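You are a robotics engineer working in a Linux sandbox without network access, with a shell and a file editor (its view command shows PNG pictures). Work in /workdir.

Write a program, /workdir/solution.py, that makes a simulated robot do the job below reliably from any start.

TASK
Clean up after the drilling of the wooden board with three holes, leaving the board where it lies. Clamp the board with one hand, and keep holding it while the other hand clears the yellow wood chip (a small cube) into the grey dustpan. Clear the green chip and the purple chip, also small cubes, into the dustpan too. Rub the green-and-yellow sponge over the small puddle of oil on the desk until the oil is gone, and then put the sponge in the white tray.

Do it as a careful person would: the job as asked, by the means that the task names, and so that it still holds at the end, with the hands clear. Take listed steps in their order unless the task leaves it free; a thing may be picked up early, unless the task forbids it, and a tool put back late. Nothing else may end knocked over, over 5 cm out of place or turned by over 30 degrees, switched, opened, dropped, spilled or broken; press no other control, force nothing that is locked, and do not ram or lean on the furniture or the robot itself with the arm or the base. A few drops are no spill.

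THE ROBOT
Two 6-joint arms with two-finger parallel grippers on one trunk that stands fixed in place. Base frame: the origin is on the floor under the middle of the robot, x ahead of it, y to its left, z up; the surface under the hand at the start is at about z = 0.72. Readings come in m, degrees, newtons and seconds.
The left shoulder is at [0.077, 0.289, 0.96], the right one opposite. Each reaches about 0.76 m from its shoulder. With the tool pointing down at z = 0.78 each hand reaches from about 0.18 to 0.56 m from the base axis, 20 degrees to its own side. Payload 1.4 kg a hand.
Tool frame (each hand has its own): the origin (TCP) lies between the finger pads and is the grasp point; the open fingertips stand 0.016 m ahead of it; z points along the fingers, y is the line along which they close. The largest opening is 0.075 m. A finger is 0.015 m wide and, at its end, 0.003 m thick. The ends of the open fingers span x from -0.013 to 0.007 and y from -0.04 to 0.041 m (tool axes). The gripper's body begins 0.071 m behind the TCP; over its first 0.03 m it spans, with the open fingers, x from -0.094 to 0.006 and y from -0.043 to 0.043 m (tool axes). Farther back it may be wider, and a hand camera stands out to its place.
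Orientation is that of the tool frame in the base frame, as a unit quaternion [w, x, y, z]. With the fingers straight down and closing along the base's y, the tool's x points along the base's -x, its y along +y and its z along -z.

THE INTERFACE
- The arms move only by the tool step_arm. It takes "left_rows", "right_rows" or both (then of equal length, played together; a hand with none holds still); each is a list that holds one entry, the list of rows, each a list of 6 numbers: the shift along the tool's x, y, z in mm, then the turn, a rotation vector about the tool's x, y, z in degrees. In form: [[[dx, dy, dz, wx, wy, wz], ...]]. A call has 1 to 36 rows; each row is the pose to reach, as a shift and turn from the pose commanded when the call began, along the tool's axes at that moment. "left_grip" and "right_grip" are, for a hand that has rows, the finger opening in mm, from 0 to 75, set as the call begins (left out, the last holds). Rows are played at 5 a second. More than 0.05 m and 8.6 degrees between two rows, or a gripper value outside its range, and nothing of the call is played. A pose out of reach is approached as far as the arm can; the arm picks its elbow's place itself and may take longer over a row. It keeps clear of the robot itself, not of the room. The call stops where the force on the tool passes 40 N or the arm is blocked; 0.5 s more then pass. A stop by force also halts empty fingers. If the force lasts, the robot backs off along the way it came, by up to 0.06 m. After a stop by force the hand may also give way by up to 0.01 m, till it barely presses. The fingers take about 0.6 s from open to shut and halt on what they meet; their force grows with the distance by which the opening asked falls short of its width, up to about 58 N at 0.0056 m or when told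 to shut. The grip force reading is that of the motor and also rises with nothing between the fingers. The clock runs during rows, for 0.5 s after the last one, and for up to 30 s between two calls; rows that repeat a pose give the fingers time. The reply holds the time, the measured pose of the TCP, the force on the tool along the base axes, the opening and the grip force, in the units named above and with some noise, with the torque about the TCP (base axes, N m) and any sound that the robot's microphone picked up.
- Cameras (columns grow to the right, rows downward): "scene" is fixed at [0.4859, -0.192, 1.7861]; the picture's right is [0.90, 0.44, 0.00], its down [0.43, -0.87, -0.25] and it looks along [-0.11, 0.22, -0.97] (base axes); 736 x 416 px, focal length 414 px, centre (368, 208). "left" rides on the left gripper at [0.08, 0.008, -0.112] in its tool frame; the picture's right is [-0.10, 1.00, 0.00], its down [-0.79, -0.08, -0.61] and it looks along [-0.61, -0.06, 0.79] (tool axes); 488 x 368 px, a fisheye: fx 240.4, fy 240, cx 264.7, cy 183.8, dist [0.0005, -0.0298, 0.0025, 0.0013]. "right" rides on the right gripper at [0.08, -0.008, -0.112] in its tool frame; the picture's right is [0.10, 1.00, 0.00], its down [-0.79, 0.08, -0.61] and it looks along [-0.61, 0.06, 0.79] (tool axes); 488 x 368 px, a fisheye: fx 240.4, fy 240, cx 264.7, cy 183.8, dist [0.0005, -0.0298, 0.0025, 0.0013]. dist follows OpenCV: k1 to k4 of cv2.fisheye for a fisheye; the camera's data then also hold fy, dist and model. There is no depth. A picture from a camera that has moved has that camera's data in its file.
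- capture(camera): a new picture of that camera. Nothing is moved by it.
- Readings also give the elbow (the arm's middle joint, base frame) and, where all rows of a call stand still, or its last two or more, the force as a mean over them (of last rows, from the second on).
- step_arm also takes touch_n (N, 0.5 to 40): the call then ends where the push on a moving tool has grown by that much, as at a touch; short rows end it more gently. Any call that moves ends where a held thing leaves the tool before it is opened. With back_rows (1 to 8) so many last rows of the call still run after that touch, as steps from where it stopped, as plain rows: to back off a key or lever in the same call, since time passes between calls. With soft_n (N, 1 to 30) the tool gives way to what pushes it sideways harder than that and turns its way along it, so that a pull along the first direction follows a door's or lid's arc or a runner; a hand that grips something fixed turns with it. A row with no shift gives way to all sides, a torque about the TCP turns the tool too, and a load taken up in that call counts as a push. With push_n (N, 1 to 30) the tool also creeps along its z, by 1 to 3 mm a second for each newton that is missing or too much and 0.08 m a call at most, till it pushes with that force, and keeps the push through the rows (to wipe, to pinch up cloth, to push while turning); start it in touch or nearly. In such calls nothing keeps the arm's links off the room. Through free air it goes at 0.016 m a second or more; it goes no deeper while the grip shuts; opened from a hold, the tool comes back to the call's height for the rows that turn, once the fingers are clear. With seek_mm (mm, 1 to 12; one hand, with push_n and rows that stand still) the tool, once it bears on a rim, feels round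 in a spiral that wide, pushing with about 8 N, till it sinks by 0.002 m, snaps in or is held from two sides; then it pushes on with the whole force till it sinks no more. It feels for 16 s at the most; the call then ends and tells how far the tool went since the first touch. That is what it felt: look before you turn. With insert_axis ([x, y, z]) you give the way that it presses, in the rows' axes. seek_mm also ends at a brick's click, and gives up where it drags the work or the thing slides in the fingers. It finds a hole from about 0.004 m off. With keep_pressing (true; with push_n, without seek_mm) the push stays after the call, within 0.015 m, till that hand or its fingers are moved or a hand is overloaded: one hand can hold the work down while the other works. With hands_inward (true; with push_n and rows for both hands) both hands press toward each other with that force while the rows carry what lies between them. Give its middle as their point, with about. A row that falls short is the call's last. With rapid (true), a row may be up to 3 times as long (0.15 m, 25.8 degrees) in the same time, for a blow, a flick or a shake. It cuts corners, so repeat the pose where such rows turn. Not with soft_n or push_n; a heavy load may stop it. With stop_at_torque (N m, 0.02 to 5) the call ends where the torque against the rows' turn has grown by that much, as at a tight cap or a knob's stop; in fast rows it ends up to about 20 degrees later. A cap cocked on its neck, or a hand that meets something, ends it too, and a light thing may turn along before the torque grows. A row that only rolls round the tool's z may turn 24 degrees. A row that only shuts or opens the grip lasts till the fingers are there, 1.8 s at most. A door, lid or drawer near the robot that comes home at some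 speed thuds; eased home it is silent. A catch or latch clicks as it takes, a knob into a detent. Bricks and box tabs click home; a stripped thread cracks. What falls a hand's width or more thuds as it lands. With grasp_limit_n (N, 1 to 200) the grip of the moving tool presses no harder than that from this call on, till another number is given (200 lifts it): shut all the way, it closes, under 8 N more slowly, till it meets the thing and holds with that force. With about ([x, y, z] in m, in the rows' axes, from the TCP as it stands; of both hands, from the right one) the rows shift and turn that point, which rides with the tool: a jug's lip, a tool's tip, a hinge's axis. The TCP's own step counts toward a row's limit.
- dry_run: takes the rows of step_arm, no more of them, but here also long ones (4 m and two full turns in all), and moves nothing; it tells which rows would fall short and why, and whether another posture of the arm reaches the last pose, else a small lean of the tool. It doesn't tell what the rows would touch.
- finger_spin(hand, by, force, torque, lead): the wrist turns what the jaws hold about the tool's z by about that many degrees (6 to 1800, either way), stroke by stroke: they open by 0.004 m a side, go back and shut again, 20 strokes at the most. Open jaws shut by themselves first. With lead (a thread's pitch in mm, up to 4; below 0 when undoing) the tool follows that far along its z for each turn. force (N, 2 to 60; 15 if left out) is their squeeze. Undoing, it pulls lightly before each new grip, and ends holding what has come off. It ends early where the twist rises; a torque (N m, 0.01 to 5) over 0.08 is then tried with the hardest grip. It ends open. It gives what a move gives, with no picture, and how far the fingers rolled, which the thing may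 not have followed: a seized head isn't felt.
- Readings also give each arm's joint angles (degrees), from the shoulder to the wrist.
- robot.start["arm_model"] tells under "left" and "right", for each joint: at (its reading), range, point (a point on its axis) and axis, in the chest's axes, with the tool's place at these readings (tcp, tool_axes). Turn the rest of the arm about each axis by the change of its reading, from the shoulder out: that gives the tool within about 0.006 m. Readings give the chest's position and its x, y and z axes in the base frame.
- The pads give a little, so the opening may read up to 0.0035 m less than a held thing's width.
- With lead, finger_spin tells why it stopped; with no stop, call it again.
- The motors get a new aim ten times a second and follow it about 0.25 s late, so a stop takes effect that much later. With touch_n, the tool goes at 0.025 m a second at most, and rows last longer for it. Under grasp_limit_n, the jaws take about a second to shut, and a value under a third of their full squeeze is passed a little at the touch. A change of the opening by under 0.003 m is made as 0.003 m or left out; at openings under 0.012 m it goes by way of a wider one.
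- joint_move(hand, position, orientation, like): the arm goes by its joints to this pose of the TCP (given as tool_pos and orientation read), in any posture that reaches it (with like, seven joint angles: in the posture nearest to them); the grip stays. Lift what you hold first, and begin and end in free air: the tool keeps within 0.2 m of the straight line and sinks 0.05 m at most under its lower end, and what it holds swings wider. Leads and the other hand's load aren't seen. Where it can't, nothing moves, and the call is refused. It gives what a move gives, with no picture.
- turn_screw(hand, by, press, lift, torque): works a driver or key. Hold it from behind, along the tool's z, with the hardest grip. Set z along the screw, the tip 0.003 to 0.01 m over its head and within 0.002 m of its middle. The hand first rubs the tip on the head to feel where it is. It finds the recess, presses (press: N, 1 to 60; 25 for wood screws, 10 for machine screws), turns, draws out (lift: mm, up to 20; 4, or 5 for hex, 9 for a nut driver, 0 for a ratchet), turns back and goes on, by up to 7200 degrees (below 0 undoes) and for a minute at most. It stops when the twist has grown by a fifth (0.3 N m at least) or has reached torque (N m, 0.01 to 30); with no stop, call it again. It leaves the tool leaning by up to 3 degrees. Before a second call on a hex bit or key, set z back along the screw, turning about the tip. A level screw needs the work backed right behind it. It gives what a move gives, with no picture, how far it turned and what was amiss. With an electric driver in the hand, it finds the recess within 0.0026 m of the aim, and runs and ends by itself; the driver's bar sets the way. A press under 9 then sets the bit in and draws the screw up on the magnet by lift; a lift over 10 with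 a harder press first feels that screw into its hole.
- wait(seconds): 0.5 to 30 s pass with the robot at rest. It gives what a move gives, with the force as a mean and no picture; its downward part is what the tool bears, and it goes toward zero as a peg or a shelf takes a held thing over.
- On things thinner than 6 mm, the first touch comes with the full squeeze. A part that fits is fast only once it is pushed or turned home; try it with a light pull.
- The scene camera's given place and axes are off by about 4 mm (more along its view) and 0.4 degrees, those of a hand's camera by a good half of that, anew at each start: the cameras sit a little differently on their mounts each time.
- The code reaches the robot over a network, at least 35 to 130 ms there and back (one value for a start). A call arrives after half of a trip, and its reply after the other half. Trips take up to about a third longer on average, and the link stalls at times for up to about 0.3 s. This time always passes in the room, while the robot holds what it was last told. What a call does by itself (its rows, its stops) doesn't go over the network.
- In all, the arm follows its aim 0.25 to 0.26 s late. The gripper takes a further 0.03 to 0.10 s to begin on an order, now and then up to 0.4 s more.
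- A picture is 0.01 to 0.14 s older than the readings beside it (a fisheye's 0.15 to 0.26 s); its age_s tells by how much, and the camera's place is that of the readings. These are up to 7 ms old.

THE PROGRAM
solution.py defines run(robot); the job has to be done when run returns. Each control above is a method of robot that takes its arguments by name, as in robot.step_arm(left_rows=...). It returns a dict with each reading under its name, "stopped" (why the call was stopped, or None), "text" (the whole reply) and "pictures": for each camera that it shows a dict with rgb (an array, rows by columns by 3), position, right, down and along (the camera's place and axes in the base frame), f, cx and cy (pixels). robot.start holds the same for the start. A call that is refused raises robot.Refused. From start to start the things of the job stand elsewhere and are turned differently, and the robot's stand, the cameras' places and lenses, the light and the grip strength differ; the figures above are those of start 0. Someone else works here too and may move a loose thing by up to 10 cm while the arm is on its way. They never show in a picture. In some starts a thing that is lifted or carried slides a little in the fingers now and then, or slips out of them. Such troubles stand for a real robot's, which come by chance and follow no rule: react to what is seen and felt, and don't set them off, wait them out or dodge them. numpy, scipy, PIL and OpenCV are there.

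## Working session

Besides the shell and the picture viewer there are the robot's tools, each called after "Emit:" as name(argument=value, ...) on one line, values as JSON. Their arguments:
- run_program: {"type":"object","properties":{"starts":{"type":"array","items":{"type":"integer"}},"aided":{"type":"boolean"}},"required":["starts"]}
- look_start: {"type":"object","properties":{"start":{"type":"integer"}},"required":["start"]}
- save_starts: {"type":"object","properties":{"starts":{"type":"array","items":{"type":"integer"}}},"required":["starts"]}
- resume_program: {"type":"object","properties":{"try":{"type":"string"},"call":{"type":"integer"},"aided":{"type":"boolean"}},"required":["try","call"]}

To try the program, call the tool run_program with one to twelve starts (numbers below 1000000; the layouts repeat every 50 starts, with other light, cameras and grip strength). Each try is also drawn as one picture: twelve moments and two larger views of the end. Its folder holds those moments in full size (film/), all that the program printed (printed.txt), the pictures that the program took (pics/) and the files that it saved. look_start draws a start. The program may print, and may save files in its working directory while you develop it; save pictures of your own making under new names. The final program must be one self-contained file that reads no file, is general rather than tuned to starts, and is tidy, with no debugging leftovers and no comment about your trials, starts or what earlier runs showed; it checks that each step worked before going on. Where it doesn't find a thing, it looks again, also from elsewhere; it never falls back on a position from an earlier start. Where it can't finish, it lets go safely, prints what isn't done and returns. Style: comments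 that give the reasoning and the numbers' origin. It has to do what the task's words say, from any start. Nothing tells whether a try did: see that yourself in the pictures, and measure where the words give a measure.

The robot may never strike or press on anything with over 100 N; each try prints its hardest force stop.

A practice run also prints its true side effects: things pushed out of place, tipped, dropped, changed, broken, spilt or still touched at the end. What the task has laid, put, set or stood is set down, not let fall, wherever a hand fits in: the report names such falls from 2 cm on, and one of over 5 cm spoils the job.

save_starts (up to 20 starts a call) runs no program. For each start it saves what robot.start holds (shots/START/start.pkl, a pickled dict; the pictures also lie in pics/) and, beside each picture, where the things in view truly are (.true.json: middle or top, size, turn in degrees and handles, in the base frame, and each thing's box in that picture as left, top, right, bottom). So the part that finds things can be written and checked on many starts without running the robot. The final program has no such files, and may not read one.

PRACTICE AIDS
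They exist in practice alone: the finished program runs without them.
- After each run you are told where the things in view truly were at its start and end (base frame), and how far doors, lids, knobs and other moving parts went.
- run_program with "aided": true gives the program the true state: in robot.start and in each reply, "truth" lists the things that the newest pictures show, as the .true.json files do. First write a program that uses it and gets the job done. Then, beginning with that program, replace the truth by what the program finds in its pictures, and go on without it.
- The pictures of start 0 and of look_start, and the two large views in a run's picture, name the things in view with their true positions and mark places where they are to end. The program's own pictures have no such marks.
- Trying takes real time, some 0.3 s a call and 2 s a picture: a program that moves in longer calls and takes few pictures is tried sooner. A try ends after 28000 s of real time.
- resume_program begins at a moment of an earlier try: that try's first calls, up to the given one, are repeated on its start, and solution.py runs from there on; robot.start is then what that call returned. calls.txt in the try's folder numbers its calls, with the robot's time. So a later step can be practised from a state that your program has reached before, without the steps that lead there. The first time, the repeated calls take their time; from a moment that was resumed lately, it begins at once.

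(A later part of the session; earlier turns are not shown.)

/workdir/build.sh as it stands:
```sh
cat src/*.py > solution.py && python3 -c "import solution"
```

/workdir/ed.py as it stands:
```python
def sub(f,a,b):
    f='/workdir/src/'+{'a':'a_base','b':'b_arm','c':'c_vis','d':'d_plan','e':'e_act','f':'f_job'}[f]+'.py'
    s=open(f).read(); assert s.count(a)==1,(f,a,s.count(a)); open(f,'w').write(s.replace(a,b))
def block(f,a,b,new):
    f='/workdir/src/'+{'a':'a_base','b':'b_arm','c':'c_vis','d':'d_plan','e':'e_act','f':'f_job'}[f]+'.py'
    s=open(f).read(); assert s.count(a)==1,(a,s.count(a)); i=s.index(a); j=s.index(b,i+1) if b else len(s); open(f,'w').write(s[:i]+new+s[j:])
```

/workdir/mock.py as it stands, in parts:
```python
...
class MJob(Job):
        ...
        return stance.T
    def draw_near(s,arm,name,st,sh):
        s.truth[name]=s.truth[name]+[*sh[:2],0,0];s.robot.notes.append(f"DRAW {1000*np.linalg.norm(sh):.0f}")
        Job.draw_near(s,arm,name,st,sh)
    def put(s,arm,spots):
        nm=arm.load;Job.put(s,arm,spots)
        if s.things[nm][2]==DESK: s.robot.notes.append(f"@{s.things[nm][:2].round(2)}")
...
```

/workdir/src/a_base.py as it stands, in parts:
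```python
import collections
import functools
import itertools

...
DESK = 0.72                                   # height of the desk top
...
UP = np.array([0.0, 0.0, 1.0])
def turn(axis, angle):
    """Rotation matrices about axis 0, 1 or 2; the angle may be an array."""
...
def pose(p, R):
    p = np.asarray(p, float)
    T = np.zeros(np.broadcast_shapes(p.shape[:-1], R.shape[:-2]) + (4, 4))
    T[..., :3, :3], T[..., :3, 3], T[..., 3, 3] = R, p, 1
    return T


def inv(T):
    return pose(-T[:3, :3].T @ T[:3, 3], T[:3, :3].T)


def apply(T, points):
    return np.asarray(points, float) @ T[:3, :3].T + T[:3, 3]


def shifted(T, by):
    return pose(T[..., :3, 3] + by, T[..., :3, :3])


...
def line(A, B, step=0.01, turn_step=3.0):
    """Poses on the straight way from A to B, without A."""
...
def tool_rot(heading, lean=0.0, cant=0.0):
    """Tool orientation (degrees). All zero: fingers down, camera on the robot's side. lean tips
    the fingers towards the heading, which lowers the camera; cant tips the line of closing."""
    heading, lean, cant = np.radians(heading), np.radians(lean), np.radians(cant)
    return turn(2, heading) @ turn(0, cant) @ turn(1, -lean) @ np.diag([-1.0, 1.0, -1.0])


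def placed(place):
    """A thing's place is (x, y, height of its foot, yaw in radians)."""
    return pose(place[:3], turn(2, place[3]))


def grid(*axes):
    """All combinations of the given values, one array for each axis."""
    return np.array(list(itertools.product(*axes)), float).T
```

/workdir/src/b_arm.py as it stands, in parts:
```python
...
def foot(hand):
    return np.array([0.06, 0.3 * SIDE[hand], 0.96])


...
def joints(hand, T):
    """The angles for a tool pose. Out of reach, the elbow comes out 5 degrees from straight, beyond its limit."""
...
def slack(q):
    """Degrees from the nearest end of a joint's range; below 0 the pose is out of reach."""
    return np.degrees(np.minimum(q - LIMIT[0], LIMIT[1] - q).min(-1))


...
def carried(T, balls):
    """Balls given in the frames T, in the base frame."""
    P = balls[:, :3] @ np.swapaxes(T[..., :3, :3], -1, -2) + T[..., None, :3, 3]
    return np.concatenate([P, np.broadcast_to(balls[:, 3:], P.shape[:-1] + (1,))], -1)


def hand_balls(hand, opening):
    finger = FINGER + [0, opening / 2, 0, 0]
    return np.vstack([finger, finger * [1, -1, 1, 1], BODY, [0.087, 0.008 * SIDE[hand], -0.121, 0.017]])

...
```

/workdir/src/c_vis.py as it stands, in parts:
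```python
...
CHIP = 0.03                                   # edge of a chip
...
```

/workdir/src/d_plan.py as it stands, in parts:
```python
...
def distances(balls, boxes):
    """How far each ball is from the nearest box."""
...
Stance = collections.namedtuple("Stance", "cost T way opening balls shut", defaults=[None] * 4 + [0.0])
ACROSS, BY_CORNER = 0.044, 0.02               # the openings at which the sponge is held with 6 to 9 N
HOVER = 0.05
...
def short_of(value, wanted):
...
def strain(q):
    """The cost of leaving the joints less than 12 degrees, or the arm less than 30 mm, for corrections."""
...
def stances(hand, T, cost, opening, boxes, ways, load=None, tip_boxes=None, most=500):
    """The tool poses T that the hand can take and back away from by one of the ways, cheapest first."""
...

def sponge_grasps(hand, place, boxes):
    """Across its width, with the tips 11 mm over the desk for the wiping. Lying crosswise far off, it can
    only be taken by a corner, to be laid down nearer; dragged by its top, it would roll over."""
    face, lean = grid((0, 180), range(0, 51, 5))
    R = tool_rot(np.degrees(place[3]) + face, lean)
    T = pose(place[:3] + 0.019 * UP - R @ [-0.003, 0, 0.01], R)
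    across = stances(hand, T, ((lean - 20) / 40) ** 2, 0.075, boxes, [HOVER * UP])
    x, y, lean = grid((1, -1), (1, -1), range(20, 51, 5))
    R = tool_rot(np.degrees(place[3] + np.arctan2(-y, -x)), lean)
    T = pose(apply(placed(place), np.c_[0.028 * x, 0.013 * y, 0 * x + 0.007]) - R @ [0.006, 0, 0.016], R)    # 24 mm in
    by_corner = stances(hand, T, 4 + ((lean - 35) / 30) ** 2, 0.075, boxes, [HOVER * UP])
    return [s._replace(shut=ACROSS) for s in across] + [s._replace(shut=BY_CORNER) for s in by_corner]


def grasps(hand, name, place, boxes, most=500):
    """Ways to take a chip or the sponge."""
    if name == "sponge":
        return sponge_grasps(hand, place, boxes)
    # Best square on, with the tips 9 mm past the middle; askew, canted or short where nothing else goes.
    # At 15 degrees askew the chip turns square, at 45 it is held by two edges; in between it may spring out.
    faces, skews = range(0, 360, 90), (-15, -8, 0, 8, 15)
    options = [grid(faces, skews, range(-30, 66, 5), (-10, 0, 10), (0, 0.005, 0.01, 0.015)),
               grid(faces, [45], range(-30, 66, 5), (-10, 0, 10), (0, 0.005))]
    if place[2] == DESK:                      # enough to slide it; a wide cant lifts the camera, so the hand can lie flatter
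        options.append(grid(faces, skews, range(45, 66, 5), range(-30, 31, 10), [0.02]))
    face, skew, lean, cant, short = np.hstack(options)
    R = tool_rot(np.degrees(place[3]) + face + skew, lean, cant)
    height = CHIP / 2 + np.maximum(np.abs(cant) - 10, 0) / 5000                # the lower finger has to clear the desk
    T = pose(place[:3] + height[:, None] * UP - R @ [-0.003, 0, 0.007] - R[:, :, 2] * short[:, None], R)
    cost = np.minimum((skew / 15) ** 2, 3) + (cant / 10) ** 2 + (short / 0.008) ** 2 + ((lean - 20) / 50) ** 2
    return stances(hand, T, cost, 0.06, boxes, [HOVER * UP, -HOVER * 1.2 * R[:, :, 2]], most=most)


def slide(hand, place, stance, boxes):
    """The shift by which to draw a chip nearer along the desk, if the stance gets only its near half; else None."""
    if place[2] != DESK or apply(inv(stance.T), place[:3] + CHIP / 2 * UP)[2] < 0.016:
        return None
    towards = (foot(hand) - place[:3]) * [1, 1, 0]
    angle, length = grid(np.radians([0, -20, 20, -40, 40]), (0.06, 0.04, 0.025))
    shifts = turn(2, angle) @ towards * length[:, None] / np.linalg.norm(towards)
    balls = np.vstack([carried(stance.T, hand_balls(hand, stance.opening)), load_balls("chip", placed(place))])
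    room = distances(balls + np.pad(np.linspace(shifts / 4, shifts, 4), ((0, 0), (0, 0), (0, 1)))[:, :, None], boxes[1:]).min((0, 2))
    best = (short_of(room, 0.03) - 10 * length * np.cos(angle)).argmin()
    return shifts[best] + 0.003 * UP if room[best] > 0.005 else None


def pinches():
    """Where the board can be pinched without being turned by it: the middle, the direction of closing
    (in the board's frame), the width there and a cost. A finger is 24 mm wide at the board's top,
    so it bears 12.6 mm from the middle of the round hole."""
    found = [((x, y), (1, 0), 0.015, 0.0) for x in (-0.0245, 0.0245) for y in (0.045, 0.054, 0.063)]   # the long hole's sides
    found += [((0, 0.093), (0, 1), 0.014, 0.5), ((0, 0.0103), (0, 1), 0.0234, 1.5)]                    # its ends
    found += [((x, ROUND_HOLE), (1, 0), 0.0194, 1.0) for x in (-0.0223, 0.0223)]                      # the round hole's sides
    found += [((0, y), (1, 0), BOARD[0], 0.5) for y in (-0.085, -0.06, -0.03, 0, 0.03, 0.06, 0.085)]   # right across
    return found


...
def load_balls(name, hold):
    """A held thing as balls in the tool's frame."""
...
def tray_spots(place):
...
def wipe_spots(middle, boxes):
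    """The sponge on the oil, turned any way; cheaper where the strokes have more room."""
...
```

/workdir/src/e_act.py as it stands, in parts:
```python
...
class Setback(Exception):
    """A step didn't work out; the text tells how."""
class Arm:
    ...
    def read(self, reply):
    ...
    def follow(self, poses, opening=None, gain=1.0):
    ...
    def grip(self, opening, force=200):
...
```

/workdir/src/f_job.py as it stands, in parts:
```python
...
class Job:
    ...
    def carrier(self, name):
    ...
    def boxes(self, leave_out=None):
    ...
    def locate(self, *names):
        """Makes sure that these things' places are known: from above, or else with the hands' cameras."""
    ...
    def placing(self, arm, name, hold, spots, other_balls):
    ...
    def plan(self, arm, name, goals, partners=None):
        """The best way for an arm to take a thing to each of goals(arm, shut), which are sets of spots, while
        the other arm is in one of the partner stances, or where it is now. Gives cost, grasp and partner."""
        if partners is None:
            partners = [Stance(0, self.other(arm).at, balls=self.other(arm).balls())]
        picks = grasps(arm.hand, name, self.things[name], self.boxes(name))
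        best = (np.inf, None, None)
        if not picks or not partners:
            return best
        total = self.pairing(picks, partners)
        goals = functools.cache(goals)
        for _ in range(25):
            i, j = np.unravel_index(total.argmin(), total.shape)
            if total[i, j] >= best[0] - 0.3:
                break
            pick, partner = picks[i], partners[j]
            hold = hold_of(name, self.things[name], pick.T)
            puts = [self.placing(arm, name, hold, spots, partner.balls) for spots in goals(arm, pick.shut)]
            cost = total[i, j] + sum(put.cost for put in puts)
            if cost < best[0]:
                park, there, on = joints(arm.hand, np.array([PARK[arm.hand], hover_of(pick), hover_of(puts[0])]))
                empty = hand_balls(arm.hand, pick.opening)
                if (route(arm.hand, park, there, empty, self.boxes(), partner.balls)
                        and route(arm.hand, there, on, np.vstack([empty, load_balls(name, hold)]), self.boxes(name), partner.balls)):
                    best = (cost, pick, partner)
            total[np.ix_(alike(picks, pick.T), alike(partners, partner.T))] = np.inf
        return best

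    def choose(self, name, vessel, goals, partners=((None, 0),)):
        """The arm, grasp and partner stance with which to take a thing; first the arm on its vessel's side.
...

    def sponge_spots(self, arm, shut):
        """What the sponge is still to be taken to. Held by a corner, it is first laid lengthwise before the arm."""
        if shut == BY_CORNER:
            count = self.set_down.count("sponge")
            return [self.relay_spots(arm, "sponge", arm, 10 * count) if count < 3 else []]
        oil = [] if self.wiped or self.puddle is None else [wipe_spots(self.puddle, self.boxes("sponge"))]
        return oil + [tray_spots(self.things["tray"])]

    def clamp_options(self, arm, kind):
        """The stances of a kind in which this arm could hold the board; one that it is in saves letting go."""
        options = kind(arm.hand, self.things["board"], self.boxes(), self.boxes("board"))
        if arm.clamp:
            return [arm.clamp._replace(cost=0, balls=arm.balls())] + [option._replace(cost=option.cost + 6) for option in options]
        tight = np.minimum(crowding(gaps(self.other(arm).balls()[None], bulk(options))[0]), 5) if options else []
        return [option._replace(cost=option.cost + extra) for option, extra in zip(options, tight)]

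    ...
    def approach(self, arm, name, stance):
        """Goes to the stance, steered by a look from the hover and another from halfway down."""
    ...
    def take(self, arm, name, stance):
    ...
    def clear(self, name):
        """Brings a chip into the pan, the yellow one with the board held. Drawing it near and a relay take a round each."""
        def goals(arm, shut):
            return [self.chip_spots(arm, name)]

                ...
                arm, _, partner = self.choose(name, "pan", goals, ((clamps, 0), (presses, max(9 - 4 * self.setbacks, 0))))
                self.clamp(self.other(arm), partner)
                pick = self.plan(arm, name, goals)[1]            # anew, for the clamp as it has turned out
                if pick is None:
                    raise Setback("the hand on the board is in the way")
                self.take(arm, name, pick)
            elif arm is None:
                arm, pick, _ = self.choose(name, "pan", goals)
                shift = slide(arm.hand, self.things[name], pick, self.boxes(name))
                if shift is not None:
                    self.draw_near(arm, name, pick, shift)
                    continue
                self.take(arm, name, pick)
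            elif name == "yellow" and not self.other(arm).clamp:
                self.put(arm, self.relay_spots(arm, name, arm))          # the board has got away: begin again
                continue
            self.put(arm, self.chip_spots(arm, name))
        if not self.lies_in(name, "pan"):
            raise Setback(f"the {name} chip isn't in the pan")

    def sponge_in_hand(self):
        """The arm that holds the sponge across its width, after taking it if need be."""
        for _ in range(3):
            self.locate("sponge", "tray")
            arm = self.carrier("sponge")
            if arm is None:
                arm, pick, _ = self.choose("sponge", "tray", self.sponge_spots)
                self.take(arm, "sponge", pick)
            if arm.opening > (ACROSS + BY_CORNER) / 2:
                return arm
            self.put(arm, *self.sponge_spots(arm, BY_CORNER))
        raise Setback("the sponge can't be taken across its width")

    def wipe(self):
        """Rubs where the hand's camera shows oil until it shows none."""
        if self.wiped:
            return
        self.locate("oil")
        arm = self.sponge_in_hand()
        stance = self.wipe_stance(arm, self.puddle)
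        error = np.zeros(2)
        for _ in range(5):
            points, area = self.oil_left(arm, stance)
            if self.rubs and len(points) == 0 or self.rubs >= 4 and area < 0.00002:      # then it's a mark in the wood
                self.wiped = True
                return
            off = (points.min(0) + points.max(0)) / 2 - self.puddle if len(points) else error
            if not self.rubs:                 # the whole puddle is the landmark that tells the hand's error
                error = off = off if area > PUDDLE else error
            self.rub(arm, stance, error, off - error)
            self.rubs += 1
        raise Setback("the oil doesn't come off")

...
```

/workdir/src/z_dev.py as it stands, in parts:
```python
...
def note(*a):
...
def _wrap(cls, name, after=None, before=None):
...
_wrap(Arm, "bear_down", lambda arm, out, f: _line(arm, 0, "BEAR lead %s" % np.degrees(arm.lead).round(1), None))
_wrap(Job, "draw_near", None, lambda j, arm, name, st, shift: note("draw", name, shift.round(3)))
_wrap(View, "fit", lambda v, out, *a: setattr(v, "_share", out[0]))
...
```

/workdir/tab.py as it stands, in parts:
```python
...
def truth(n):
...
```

View /workdir/v/m.png

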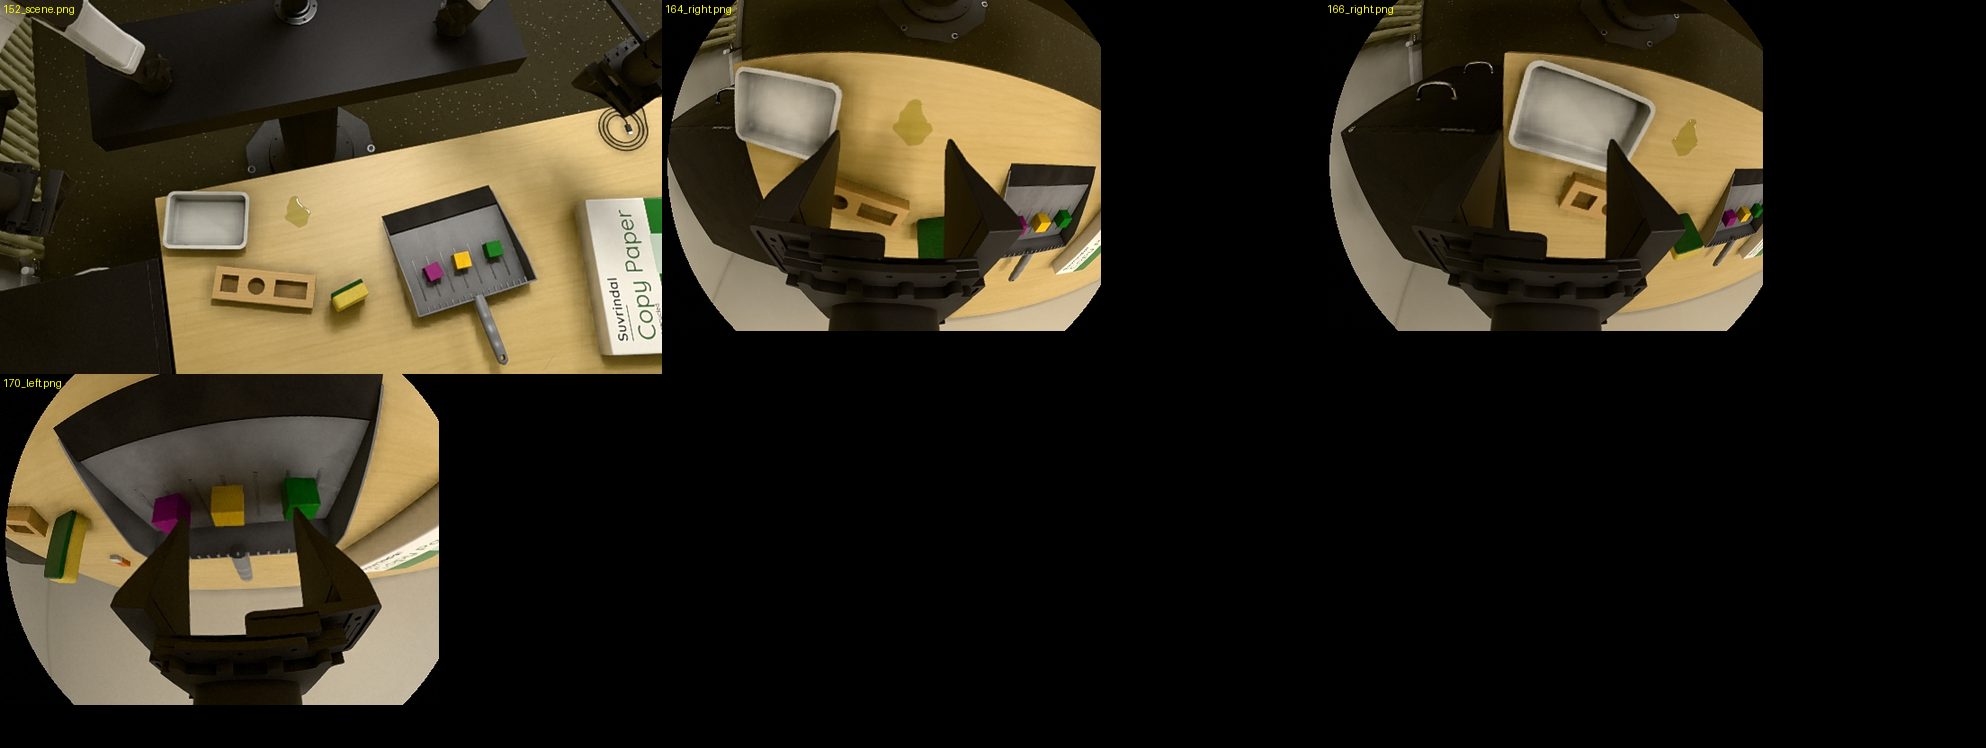

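```bash
cd /workdir; cat > e1.py <<'EOF'
from ed import *
sub('d','ACROSS, BY_CORNER = 0.044, 0.02               # the openings at which the sponge is held with 6 to 9 N',
        'ACROSS, BY_CORNER = 0.044, 0.026              # the openings at which the sponge is held with about 6 N')
block('d','def sponge_grasps(','def grasps(','''def slide(hand, name, place, stance, boxes):
    """The move by which to draw a thing nearer along the desk, the sponge also more lengthwise; None for lack of room."""
    towards = (foot(hand) - place[:3]) * [1, 1, 0]
    angle, length, twist = grid(np.radians([0, -20, 20, -40, 40]), (0.06, 0.04, 0.025), np.radians([0, -20, 20, -35, 35] if name == "sponge" else [0]))
    shifts = turn(2, angle) @ towards * length[:, None] / np.linalg.norm(towards) + 0.003 * UP
    moves = np.array([pose(place[:3] + share * shifts, turn(2, share * twist)) for share in (0.25, 0.5, 0.75, 1)]) @ pose(-place[:3], np.eye(3))
    balls = np.vstack([carried(stance.T, hand_balls(hand, stance.shut or stance.opening)), load_balls(name, placed(place))])
    room = distances(carried(moves, balls), boxes[1:]).min((0, 2))
    crosswise = np.abs(np.sin(place[3] + twist - np.arctan2(towards[1], towards[0])))
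    q = joints(hand, moves[-1] @ stance.T)
    cost = short_of(room, 0.03) - 10 * length * np.cos(angle) + 2 * crosswise + strain(q) * np.abs(twist)
    cost[(room < 0.005) | (slack(q) < 0)] = np.inf
    return moves[-1, cost.argmin()] if cost.min() < np.inf else None


def sponge_grasps(hand, place, boxes):
    """Across its width, with the tips 11 mm over the desk for the wiping. Lying crosswise far off, it can only be
    pinched at a corner and drawn nearer: lifted like that, or dragged by its top, it would roll over."""
    face, lean = grid((0, 180), range(0, 51, 5))
    R = tool_rot(np.degrees(place[3]) + face, lean)
    T = pose(place[:3] + 0.019 * UP - R @ [-0.003, 0, 0.01], R)
    across = [s._replace(shut=ACROSS) for s in stances(hand, T, ((lean - 20) / 40) ** 2, 0.075, boxes, [HOVER * UP])]
    if across and across[0].cost < 2 or place[2] != DESK:
        return across
    x, y, lean = grid((1, -1), (1, -1), range(20, 51, 5))
    R = tool_rot(np.degrees(place[3] + np.arctan2(-y, -x)), lean)
    T = pose(apply(placed(place), np.c_[0.028 * x, 0.013 * y, 0 * x + 0.007]) - R @ [0.006, 0, 0.016], R)    # 24 mm in
    by_corner = [s._replace(shut=BY_CORNER) for s in stances(hand, T, 6 + ((lean - 35) / 30) ** 2, 0.075, boxes, [HOVER * UP])]
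    return across + [s for s in by_corner if slide(hand, "sponge", place, s, boxes) is not None]


''')
block('d','def slide(hand, place, stance, boxes):','def pinches(','''def slight(name, place, stance):
    """Whether the stance gets only a corner of the sponge, or the near half of a chip on the desk."""
    if name == "sponge":
        return stance.shut == BY_CORNER
    return place[2] == DESK and apply(inv(stance.T), place[:3] + CHIP / 2 * UP)[2] > 0.016


''')
block('f','    def draw_near(','    def put(','''    def draw_near(self, arm, name, stance):
        """Slides a thing nearer if the stance gives so slight a grip that it might fall. Tells whether it did."""
        place = self.things[name]
        move = slide(arm.hand, name, place, stance, self.boxes(name)) if slight(name, place, stance) else None
        if move is None:
            return False
        self.approach(arm, name, stance)
        arm.grip(stance.shut, 20)
        arm.follow(line(arm.at, move @ arm.at, 0.006))
        arm.hover = shifted(arm.at, HOVER * UP)
        arm.grip(arm.spread)
        del self.things[name]
        return True

''')
sub('f','''                shift = slide(arm.hand, self.things[name], pick, self.boxes(name))
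                if shift is not None:
                    self.draw_near(arm, name, pick, shift)
                    continue
''','''                if self.draw_near(arm, name, pick):
                    continue
''')
block('f','    def sponge_spots(','    def clamp_options(','''    def sponge_spots(self, arm):
        """What the sponge is still to be taken to."""
        oil = [] if self.wiped or self.puddle is None else [wipe_spots(self.puddle, self.boxes("sponge"))]
        return oil + [tray_spots(self.things["tray"])]

''')
block('f','    def sponge_in_hand(','    def wipe(self)','''    def sponge_in_hand(self):
        """The arm that holds the sponge, after taking it if need be."""
        for _ in range(4):
            self.locate("sponge", "tray")
            if self.carrier("sponge"):
                return self.carrier("sponge")
            arm, pick, _ = self.choose("sponge", "tray", self.sponge_spots)
            if not self.draw_near(arm, "sponge", pick):
                self.take(arm, "sponge", pick)
        raise Setback("the sponge can't be taken across its width")

''')
sub('f','def goals(arm, shut):','def goals(arm):')
sub('f','each of goals(arm, shut), which','each of goals(arm), which')
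sub('f','''        goals = functools.cache(goals)
''','''        goals = goals(arm)
''')
sub('f','''            puts = [self.placing(arm, name, hold, spots, partner.balls) for spots in goals(arm, pick.shut)]
''','''            puts = [pick._replace(cost=0)]    # by a corner, the sponge is only drawn nearer
            if pick.shut != BY_CORNER:
                puts = [self.placing(arm, name, hold, spots, partner.balls) for spots in goals]
''')
sub('a','import functools\n','')
EOF
python e1.py
python - <<'EOF'
s=open('/workdir/src/z_dev.py').read()
s=s.replace('''_wrap(Job, "draw_near", None, lambda j, arm, name, st, shift: note("draw", name, shift.round(3)))''','''_wrap(Job, "draw_near", lambda j, out, arm, name, st: out and note("DRAWN", name))''')
open('/workdir/src/z_dev.py','w').write(s)
s=open('/workdir/mock.py').read()
a=s.index("    def draw_near(");b=s.index("    def put(")
s=s[:a]+'''    def draw_near(s,arm,name,st):
        p=s.things[name];m=slide(arm.hand,name,p,st,s.boxes(name));o=Job.draw_near(s,arm,name,st)
        if o:
            T=m@placed(p);s.truth[name]=np.r_[T[:2,3],DESK,np.arctan2(T[1,0],T[0,0])];s.robot.notes.append(f"DRAW {1000*np.linalg.norm(T[:2,3]-p[:2]):.0f} {np.degrees(np.arctan2(m[1,0],m[0,0])):.0f}")
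        return o
'''+s[b:]
open('/workdir/mock.py','w').write(s)
EOF
export OMP_NUM_THREADS=1 OPENBLAS_NUM_THREADS=1; python mock.py 22 25 29 30 6 13 27 33 43
```

```text
22 l:yel 13.4 h-40 l65 s10 gap41 [h+103 l45] | l:yel 10.6 h-32 l65 s11 gap63 [h+99 l28 c-24] | l:gre 0.6 | l:pur 4.0 h+19 l50 s21 | r:spo 6.0 h+32 l35 s35 | l:spo inf | DRAW 60 -35 | r:spo 1.3 | ok  2s
25 l:yel inf | l:yel 5.6 h-39 l55 s21 gap49 [h+37 l63 c40] | PRESS | l:gre 0.6 | l:pur 4.8 h-10 l50 c-10 s15 | r:pur 2.9 | @[ 0.45 -0.06] | l:pur 0.8 | r:spo 6.0 h+33 l35 s45 | l:spo inf | DRAW 60 -35 | r:spo 1.5 | ok ['purple'] 6s
29 l:yel 2.2 gap52 [h+5 l50] | l:gre 0.6 | l:pur 0.8 | r:spo 6.0 h-38 l35 s52 | l:spo inf | DRAW 60 -35 | r:spo 1.3 | ok  2s
30 l:yel inf | l:yel 3.4 h-43 l45 s42 gap37 [h-10 l0 c50] | PRESS | l:gre 0.8 | l:pur 23.0 h-54 l63 c30 s11 | r:pur 3.3 h+43 l50 s29 | @[0.42 0.09] | l:pur 0.8 | r:spo 6.0 h-40 l35 s54 | l:spo inf | DRAW 60 35 | r:spo 1.2 | ok ['purple'] 8s
6 l:yel 11.5 h-47 l60 c10 s63 gap20 [h+73 l10] | route0.042! 1s | l:gre 0.6 | l:pur 1.1 | r:spo 3.8 h-1 l5 s88 | ok  5s
13 l:yel 1.6 gap52 [h+24 l35] | l:gre 0.6 | l:pur 14.4 h-50 l57 c20 s8 | r:pur 8.8 h+32 l55 c-10 s8 | DRAW 60 0 | l:pur 6.6 h-50 l50 c10 s10 | r:pur 1.5 | r:spo 3.9 h+93 l30 s11 | ok  5s
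27 l:yel inf | l:yel 2.4 gap46 [h+27 l45 c33] | PRESS | l:gre 0.6 | l:pur 9.7 h-41 l55 c10 s8 | r:pur inf | DRAW 60 0 | l:pur 3.1 h-33 l50 s23 | r:spo 1.4 | ok  3s
33 l:yel 8.2 h-55 l60 s166 gap32 [h+72 l45] | l:gre 0.8 | l:pur 3.5 h+10 l50 s17 | r:spo 1.3 | ok  2s
43 l:yel 2.5 gap62 [h+57 l35] | l:gre 0.8 | l:pur 8.8 h-11 l55 s7 | r:pur 22.0 h-3 l59 c30 s6 | DRAW 60 0 | l:pur 2.1 | r:spo 1.2 | ok  4s
```

```bash
cd /workdir; python - <<'EOF'
from ed import *
sub('d','hand_balls(hand, stance.shut or stance.opening)), load_balls(name, placed(place))','hand_balls(hand, stance.opening)), load_balls(name, placed(place))')
EOF
sh build.sh; python -c "import ast;ast.parse(open('solution.py').read())"
```

```text
(no output)
```

Emit:
run_program(starts=[422,425,429,430,406,400,401,403,405,408,410,411])

```text
start 422: the program ran to its end; ended at 269 s after 151 calls; force stops 0; side effects: none; picture: runs/031_start422/film.png
truly, at the start (base frame, m): fitting board middle [0.613, -0.123, 0.733], turned 103.0 degrees; yellow block middle [0.681, -0.108, 0.761], turned 148.0 degrees; dustpan top [0.596, 0.278, 0.725], turned -178.0 degrees; green block middle [0.452, -0.005, 0.735], turned -50.0 degrees; purple block middle [0.681, 0.11, 0.735], turned -56.0 degrees; sponge middle [0.668, -0.294, 0.736]; tray top [0.385, -0.29, 0.724], turned 54.0 degrees; sorting tray middle [0.385, -0.29, 0.736], turned 54.0 degrees
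truly, at the end (base frame, m): fitting board middle [0.614, -0.126, 0.733], turned 101.0 degrees; yellow block middle [0.595, 0.283, 0.739], turned 135.0 degrees; dustpan top [0.598, 0.275, 0.725], turned -178.0 degrees; green block middle [0.599, 0.206, 0.739], turned -90.0 degrees; purple block middle [0.599, 0.334, 0.739], turned -28.0 degrees; sponge middle [0.392, -0.286, 0.74]; tray top [0.385, -0.29, 0.724], turned 54.0 degrees; USB cable middle [0.361, 0.66, 0.722]; sorting tray middle [0.385, -0.29, 0.736], turned 54.0 degrees; USB cable connector middle [0.366, 0.669, 0.723], turned 0.0 degrees; USB cable connector middle [0.307, 0.718, 0.723], turned 180.0 degrees
truly, parts that move: top black filing cabinet drawer slides from 0 (shut) to 415 (open) mm: 0 at the start, 0 to 0 on the way, 0 at the end; pedestal top drawer slides from 0 (shut) to 400 (open) mm: 0 at the start, 0 to 0 on the way, 0 at the end
The job is done.

start 425: the program ran to its end; ended at 291 s after 158 calls; force stops 0; side effects: none; picture: runs/031_start425/film.png
truly, at the start (base frame, m): fitting board middle [0.647, -0.16, 0.733], turned -84.0 degrees; yellow block middle [0.577, -0.168, 0.761], turned -39.0 degrees; dustpan top [0.589, 0.166, 0.725], turned -1.0 degrees; green block middle [0.4, -0.009, 0.735], turned -158.0 degrees; purple block middle [0.664, -0.04, 0.735], turned 88.0 degrees; sponge middle [0.653, -0.314, 0.736]; tray top [0.417, -0.279, 0.724], turned -80.0 degrees; sorting tray middle [0.417, -0.279, 0.736], turned -80.0 degrees; dustpan middle [0.551, 0.167, 0.752], turned -1.0 degrees
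truly, at the end (base frame, m): fitting board middle [0.647, -0.16, 0.733], turned -84.0 degrees; yellow block middle [0.584, 0.161, 0.739], turned 32.0 degrees; dustpan top [0.589, 0.166, 0.725], turned -1.0 degrees; green block middle [0.593, 0.227, 0.739], turned 177.0 degrees; purple block middle [0.59, 0.101, 0.739], turned -61.0 degrees; sponge middle [0.419, -0.273, 0.74]; tray top [0.417, -0.279, 0.724], turned -80.0 degrees; USB cable middle [0.361, 0.61, 0.722]; USB cable connector middle [0.366, 0.619, 0.723], turned 0.0 degrees; USB cable connector middle [0.307, 0.668, 0.723], turned 180.0 degrees; sorting tray middle [0.417, -0.279, 0.736], turned -80.0 degrees
truly, parts that move: top black filing cabinet drawer slides from 0 (shut) to 415 (open) mm: 0 at the start, 0 to 0 on the way, 0 at the end
The job is done.

start 429: the program ran to its end; ended at 233 s after 128 calls; force stops 0; side effects: none; picture: runs/031_start429/film.png
truly, at the start (base frame, m): fitting board middle [0.519, 0.033, 0.733], turned 95.0 degrees; yellow block middle [0.589, 0.039, 0.761], turned 140.0 degrees; dustpan top [0.511, 0.278, 0.725], turned -12.0 degrees; green block middle [0.335, 0.068, 0.735], turned -56.0 degrees; purple block middle [0.547, -0.058, 0.735], turned -63.0 degrees; sponge middle [0.608, -0.197, 0.736]; tray top [0.344, -0.243, 0.724], turned -175.0 degrees; sorting tray middle [0.344, -0.243, 0.736], turned -175.0 degrees; dustpan middle [0.474, 0.286, 0.752], turned -12.0 degrees
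truly, at the end (base frame, m): fitting board middle [0.52, 0.033, 0.733], turned 94.0 degrees; yellow block middle [0.522, 0.276, 0.739], turned -150.0 degrees; dustpan top [0.512, 0.277, 0.725], turned -12.0 degrees; green block middle [0.48, 0.24, 0.739], turned 75.0 degrees; purple block middle [0.523, 0.34, 0.739], turned 89.0 degrees; sponge middle [0.351, -0.248, 0.74]; tray top [0.344, -0.243, 0.724], turned -175.0 degrees; sorting tray middle [0.344, -0.243, 0.736], turned -175.0 degrees; USB cable middle [0.311, 0.71, 0.722]; dustpan middle [0.475, 0.285, 0.752], turned -12.0 degrees; ream of paper middle [0.62, 0.62, 0.746], turned 170.0 degrees
truly, parts that move: top black filing cabinet drawer slides from 0 (shut) to 415 (open) mm: 0 at the start, 0 to 0 on the way, 0 at the end
The job is done.

start 430: the program ran to its end; ended at 316 s after 167 calls; force stops 0; side effects: none; picture: runs/031_start430/film.png
truly, at the start (base frame, m): fitting board middle [0.531, -0.065, 0.733], turned 2.0 degrees; yellow block middle [0.534, -0.135, 0.761], turned 47.0 degrees; dustpan top [0.68, 0.29, 0.725], turned 176.0 degrees; green block middle [0.369, 0.004, 0.735], turned 62.0 degrees; purple block middle [0.687, -0.106, 0.735], turned -129.0 degrees; sponge middle [0.633, -0.295, 0.736]; tray top [0.462, -0.288, 0.724], turned 107.0 degrees; sorting tray middle [0.462, -0.288, 0.736], turned 107.0 degrees
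truly, at the end (base frame, m): fitting board middle [0.531, -0.065, 0.733], turned 2.0 degrees; yellow block middle [0.667, 0.29, 0.739], turned 92.0 degrees; dustpan top [0.68, 0.29, 0.725], turned 176.0 degrees; green block middle [0.657, 0.226, 0.739], turned 75.0 degrees; purple block middle [0.666, 0.354, 0.739], turned -89.0 degrees; sponge middle [0.458, -0.29, 0.74]; tray top [0.462, -0.288, 0.724], turned 108.0 degrees; USB cable middle [0.361, 0.66, 0.722]; sorting tray middle [0.462, -0.288, 0.736], turned 108.0 degrees
truly, parts that move: top black filing cabinet drawer slides from 0 (shut) to 415 (open) mm: 0 at the start, 0 to 0 on the way, 0 at the end
The job is done.

start 406: the program ran to its end; ended at 240 s after 139 calls; force stops 0; side effects: none; picture: runs/031_start406/film.png
truly, at the start (base frame, m): fitting board middle [0.484, -0.173, 0.733], turned -17.0 degrees; yellow block middle [0.463, -0.24, 0.761], turned 28.0 degrees; dustpan top [0.515, 0.221, 0.725], turned -175.0 degrees; green block middle [0.45, 0.034, 0.735], turned 126.0 degrees; purple block middle [0.556, 0.041, 0.735], turned 91.0 degrees; sponge middle [0.487, -0.327, 0.736]; tray top [0.332, -0.264, 0.724], turned 78.0 degrees; sorting tray middle [0.332, -0.264, 0.736], turned 78.0 degrees; dustpan middle [0.553, 0.224, 0.752], turned -175.0 degrees
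truly, at the end (base frame, m): fitting board middle [0.484, -0.173, 0.733], turned -18.0 degrees; yellow block middle [0.52, 0.225, 0.739], turned 74.0 degrees; dustpan top [0.519, 0.22, 0.725], turned -175.0 degrees; green block middle [0.519, 0.166, 0.739], turned 74.0 degrees; purple block middle [0.519, 0.278, 0.739], turned 149.0 degrees; sponge middle [0.337, -0.262, 0.74]; tray top [0.332, -0.264, 0.724], turned 78.0 degrees; sorting tray middle [0.332, -0.264, 0.736], turned 78.0 degrees; USB cable middle [0.31, 0.66, 0.722]; USB cable connector middle [0.316, 0.67, 0.723], turned 0.0 degrees; USB cable connector middle [0.257, 0.718, 0.723], turned -180.0 degrees; dustpan middle [0.557, 0.223, 0.752], turned -175.0 degrees; ream of paper middle [0.62, 0.57, 0.746], turned 170.0 degrees
truly, parts that move: top black filing cabinet drawer slides from 0 (shut) to 415 (open) mm: 0 at the start, 0 to 0 on the way, 0 at the end
Setback: the hand on the board is in the way
The job is done.

start 400: the program ran to its end; ended at 196 s after 112 calls; force stops 0; side effects: none; picture: runs/031_start400/film.png
truly, at the start (base frame, m): fitting board middle [0.551, -0.111, 0.733], turned 114.0 degrees; yellow block middle [0.615, -0.082, 0.761], turned 159.0 degrees; dustpan top [0.487, 0.274, 0.725], turned -8.0 degrees; green block middle [0.287, 0.014, 0.735], turned 118.0 degrees; purple block middle [0.643, 0.032, 0.735], turned 80.0 degrees; sponge middle [0.528, -0.28, 0.736]; tray top [0.348, -0.279, 0.724], turned 75.0 degrees; sorting tray middle [0.348, -0.279, 0.736], turned 75.0 degrees; dustpan middle [0.45, 0.279, 0.752], turned -8.0 degrees
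truly, at the end (base frame, m): fitting board middle [0.551, -0.111, 0.733], turned 114.0 degrees; yellow block middle [0.488, 0.27, 0.739], turned -149.0 degrees; dustpan top [0.488, 0.273, 0.725], turned -8.0 degrees; green block middle [0.495, 0.343, 0.739], turned 105.0 degrees; purple block middle [0.482, 0.215, 0.739], turned 0.0 degrees; sponge middle [0.349, -0.278, 0.74]; tray top [0.348, -0.279, 0.724], turned 75.0 degrees; USB cable middle [0.311, 0.66, 0.722]; sorting tray middle [0.348, -0.279, 0.736], turned 75.0 degrees; USB cable connector middle [0.316, 0.67, 0.723], turned 0.0 degrees; dustpan middle [0.451, 0.279, 0.752], turned -8.0 degrees; ream of paper middle [0.62, 0.57, 0.746], turned 170.0 degrees
truly, parts that move: top black filing cabinet drawer slides from 0 (shut) to 415 (open) mm: 0 at the start, 0 to 0 on the way, 0 at the end
The job is done.

start 401: the program ran to its end; ended at 202 s after 117 calls; force stops 0; side effects: none; picture: runs/031_start401/film.png
truly, at the start (base frame, m): fitting board middle [0.48, 0.01, 0.733], turned 180.0 degrees; yellow block middle [0.48, 0.08, 0.761], turned -135.0 degrees; dustpan top [0.525, 0.286, 0.725], turned -164.0 degrees; green block middle [0.387, 0.086, 0.735], turned 26.0 degrees; purple block middle [0.548, 0.071, 0.735], turned -125.0 degrees; sponge middle [0.593, -0.066, 0.736]; tray top [0.309, -0.205, 0.724], turned -94.0 degrees; sorting tray middle [0.309, -0.205, 0.736], turned -94.0 degrees; dustpan middle [0.562, 0.297, 0.752], turned -164.0 degrees
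truly, at the end (base frame, m): fitting board middle [0.481, 0.01, 0.733], turned -180.0 degrees; yellow block middle [0.53, 0.284, 0.739], turned 105.0 degrees; dustpan top [0.525, 0.285, 0.725], turned -163.0 degrees; green block middle [0.543, 0.226, 0.739], turned 16.0 degrees; purple block middle [0.508, 0.351, 0.739], turned -135.0 degrees; sponge middle [0.309, -0.205, 0.74]; tray top [0.309, -0.205, 0.724], turned -94.0 degrees; sorting tray middle [0.309, -0.205, 0.736], turned -94.0 degrees; dustpan middle [0.561, 0.296, 0.752], turned -163.0 degrees; ream of paper middle [0.62, 0.62, 0.746], turned 170.0 degrees
The job is done.

start 403: the program ran to its end; ended at 242 s after 133 calls; force stops 0; side effects: none; picture: runs/031_start403/film.png
truly, at the start (base frame, m): fitting board middle [0.487, -0.059, 0.733], turned 16.0 degrees; yellow block middle [0.506, -0.127, 0.761], turned 61.0 degrees; dustpan top [0.526, 0.278, 0.725], turned 9.0 degrees; green block middle [0.275, 0.072, 0.735], turned 88.0 degrees; purple block middle [0.636, -0.042, 0.735], turned 93.0 degrees; sponge middle [0.5, -0.302, 0.736]; tray top [0.323, -0.269, 0.724], turned -149.0 degrees; sorting tray middle [0.323, -0.269, 0.736], turned -149.0 degrees; dustpan middle [0.489, 0.272, 0.752], turned 9.0 degrees
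truly, at the end (base frame, m): fitting board middle [0.487, -0.059, 0.733], turned 16.0 degrees; yellow block middle [0.526, 0.281, 0.739], turned 134.0 degrees; dustpan top [0.527, 0.278, 0.725], turned 9.0 degrees; green block middle [0.538, 0.212, 0.739], turned -179.0 degrees; purple block middle [0.518, 0.346, 0.739], turned -180.0 degrees; sponge middle [0.321, -0.266, 0.74]; tray top [0.323, -0.269, 0.724], turned -149.0 degrees; USB cable middle [0.311, 0.66, 0.722]; sorting tray middle [0.323, -0.269, 0.736], turned -149.0 degrees; USB cable connector middle [0.316, 0.67, 0.723], turned 0.0 degrees; dustpan middle [0.489, 0.272, 0.752], turned 9.0 degrees; ream of paper middle [0.62, 0.57, 0.746], turned 170.0 degrees
truly, parts that move: top black filing cabinet drawer slides from 0 (shut) to 415 (open) mm: 0 at the start, 0 to 0 on the way, 0 at the end
The job is done.

start 405: the program ran to its end; ended at 201 s after 119 calls; force stops 0; side effects: none; picture: runs/031_start405/film.png
truly, at the start (base frame, m): fitting board middle [0.48, -0.04, 0.733], turned 180.0 degrees; yellow block middle [0.48, 0.03, 0.761], turned -135.0 degrees; dustpan top [0.462, 0.221, 0.725], turned -3.0 degrees; green block middle [0.328, 0.015, 0.735], turned 45.0 degrees; purple block middle [0.581, -0.089, 0.735], turned 159.0 degrees; sponge middle [0.534, -0.305, 0.736]; tray top [0.354, -0.264, 0.724], turned -115.0 degrees; sorting tray middle [0.354, -0.264, 0.736], turned -115.0 degrees; dustpan middle [0.424, 0.223, 0.752], turned -3.0 degrees
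truly, at the end (base frame, m): fitting board middle [0.479, -0.04, 0.733], turned 180.0 degrees; yellow block middle [0.468, 0.23, 0.739], turned 90.0 degrees; dustpan top [0.462, 0.221, 0.725], turned -3.0 degrees; green block middle [0.463, 0.175, 0.739], turned 137.0 degrees; purple block middle [0.474, 0.282, 0.739], turned -89.0 degrees; sponge middle [0.357, -0.267, 0.74]; tray top [0.354, -0.264, 0.724], turned -115.0 degrees; USB cable middle [0.311, 0.66, 0.722]; USB cable connector middle [0.316, 0.67, 0.723], turned 0.0 degrees; sorting tray middle [0.354, -0.264, 0.736], turned -115.0 degrees; dustpan middle [0.424, 0.223, 0.752], turned -3.0 degrees; ream of paper middle [0.62, 0.57, 0.746], turned 170.0 degrees
truly, parts that move: top black filing cabinet drawer slides from 0 (shut) to 415 (open) mm: 0 at the start, 0 to 0 on the way, 0 at the end
The job is done.

start 408: the program ran to its end; ended at 217 s after 123 calls; force stops 0; side effects: none; picture: runs/031_start408/film.png
truly, at the start (base frame, m): fitting board middle [0.512, -0.035, 0.733], turned -134.0 degrees; yellow block middle [0.462, 0.014, 0.761], turned -89.0 degrees; dustpan top [0.441, 0.297, 0.725], turned -168.0 degrees; green block middle [0.274, 0.07, 0.735], turned 120.0 degrees; purple block middle [0.631, 0.11, 0.735], turned 31.0 degrees; sponge middle [0.418, -0.277, 0.736]; tray top [0.276, -0.191, 0.724], turned 0.0 degrees; sorting tray middle [0.276, -0.191, 0.736], turned 0.0 degrees; dustpan middle [0.478, 0.305, 0.752], turned -168.0 degrees
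truly, at the end (base frame, m): fitting board middle [0.512, -0.034, 0.733], turned -135.0 degrees; yellow block middle [0.438, 0.296, 0.739], turned -89.0 degrees; dustpan top [0.442, 0.297, 0.725], turned -168.0 degrees; green block middle [0.457, 0.234, 0.739], turned 74.0 degrees; purple block middle [0.428, 0.367, 0.739], turned -75.0 degrees; sponge middle [0.28, -0.195, 0.74]; tray top [0.276, -0.191, 0.724], turned 0.0 degrees; dustpan middle [0.48, 0.305, 0.752], turned -168.0 degrees; sorting tray middle [0.276, -0.191, 0.736], turned 0.0 degrees; ream of paper middle [0.57, 0.62, 0.746], turned 170.0 degrees
truly, parts that move: top black filing cabinet drawer slides from 0 (shut) to 415 (open) mm: 0 at the start, 0 to 0 on the way, 0 at the end; pedestal top drawer slides from 0 (shut) to 400 (open) mm: 0 at the start, 0 to 0 on the way, 0 at the end
Setback: the right arm was stopped: it fell short
The job is done.

start 410: the program ran to its end; ended at 248 s after 136 calls; force stops 0; side effects: none; picture: runs/031_start410/film.png
truly, at the start (base frame, m): fitting board middle [0.459, -0.069, 0.733], turned 178.0 degrees; yellow block middle [0.462, 0.001, 0.761], turned -137.0 degrees; dustpan top [0.515, 0.19, 0.725], turned -90.0 degrees; green block middle [0.292, -0.003, 0.735], turned -161.0 degrees; purple block middle [0.6, -0.083, 0.735], turned 0.0 degrees; sponge middle [0.521, -0.256, 0.736]; tray top [0.382, -0.307, 0.724], turned -95.0 degrees; sorting tray middle [0.382, -0.307, 0.736], turned -95.0 degrees; dustpan middle [0.515, 0.228, 0.752], turned -90.0 degrees
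truly, at the end (base frame, m): fitting board middle [0.46, -0.069, 0.733], turned 178.0 degrees; yellow block middle [0.516, 0.195, 0.739], turned -148.0 degrees; dustpan top [0.515, 0.19, 0.725], turned -90.0 degrees; green block middle [0.451, 0.194, 0.739], turned -90.0 degrees; purple block middle [0.581, 0.191, 0.739], turned 180.0 degrees; sponge middle [0.379, -0.309, 0.74]; tray top [0.382, -0.307, 0.724], turned -95.0 degrees; sorting tray middle [0.382, -0.307, 0.736], turned -95.0 degrees; USB cable middle [0.311, 0.66, 0.722]; ream of paper middle [0.62, 0.57, 0.746], turned 170.0 degrees; dustpan middle [0.515, 0.227, 0.752], turned -90.0 degrees
truly, parts that move: top black filing cabinet drawer slides from 0 (shut) to 415 (open) mm: 0 at the start, 0 to 0 on the way, 0 at the end
The job is done.

start 411: the program ran to its end; ended at 241 s after 134 calls; force stops 0; side effects: none; picture: runs/031_start411/film.png
truly, at the start (base frame, m): fitting board middle [0.53, -0.09, 0.733], turned 180.0 degrees; yellow block middle [0.53, -0.02, 0.761], turned -135.0 degrees; dustpan top [0.537, 0.156, 0.725], turned 179.0 degrees; green block middle [0.325, -0.022, 0.735], turned -118.0 degrees; purple block middle [0.61, -0.036, 0.735], turned 155.0 degrees; sponge middle [0.521, -0.275, 0.736]; tray top [0.387, -0.338, 0.724], turned -102.0 degrees; sorting tray middle [0.387, -0.338, 0.736], turned -102.0 degrees; dustpan middle [0.575, 0.155, 0.752], turned 179.0 degrees
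truly, at the end (base frame, m): fitting board middle [0.53, -0.091, 0.733], turned -180.0 degrees; yellow block middle [0.536, 0.158, 0.739], turned -77.0 degrees; dustpan top [0.537, 0.156, 0.725], turned 179.0 degrees; green block middle [0.538, 0.222, 0.739], turned 59.0 degrees; purple block middle [0.509, 0.115, 0.739], turned 135.0 degrees; sponge middle [0.383, -0.342, 0.74]; tray top [0.387, -0.338, 0.724], turned -102.0 degrees; sorting tray middle [0.387, -0.338, 0.736], turned -102.0 degrees; USB cable middle [0.361, 0.61, 0.722]; USB cable connector middle [0.366, 0.619, 0.723], turned 0.0 degrees
truly, parts that move: top black filing cabinet drawer slides from 0 (shut) to 415 (open) mm: 0 at the start, 0 to 0 on the way, 0 at the end
Setback: as the left hand sees the purple, it can't get there this way
The job is done.
```

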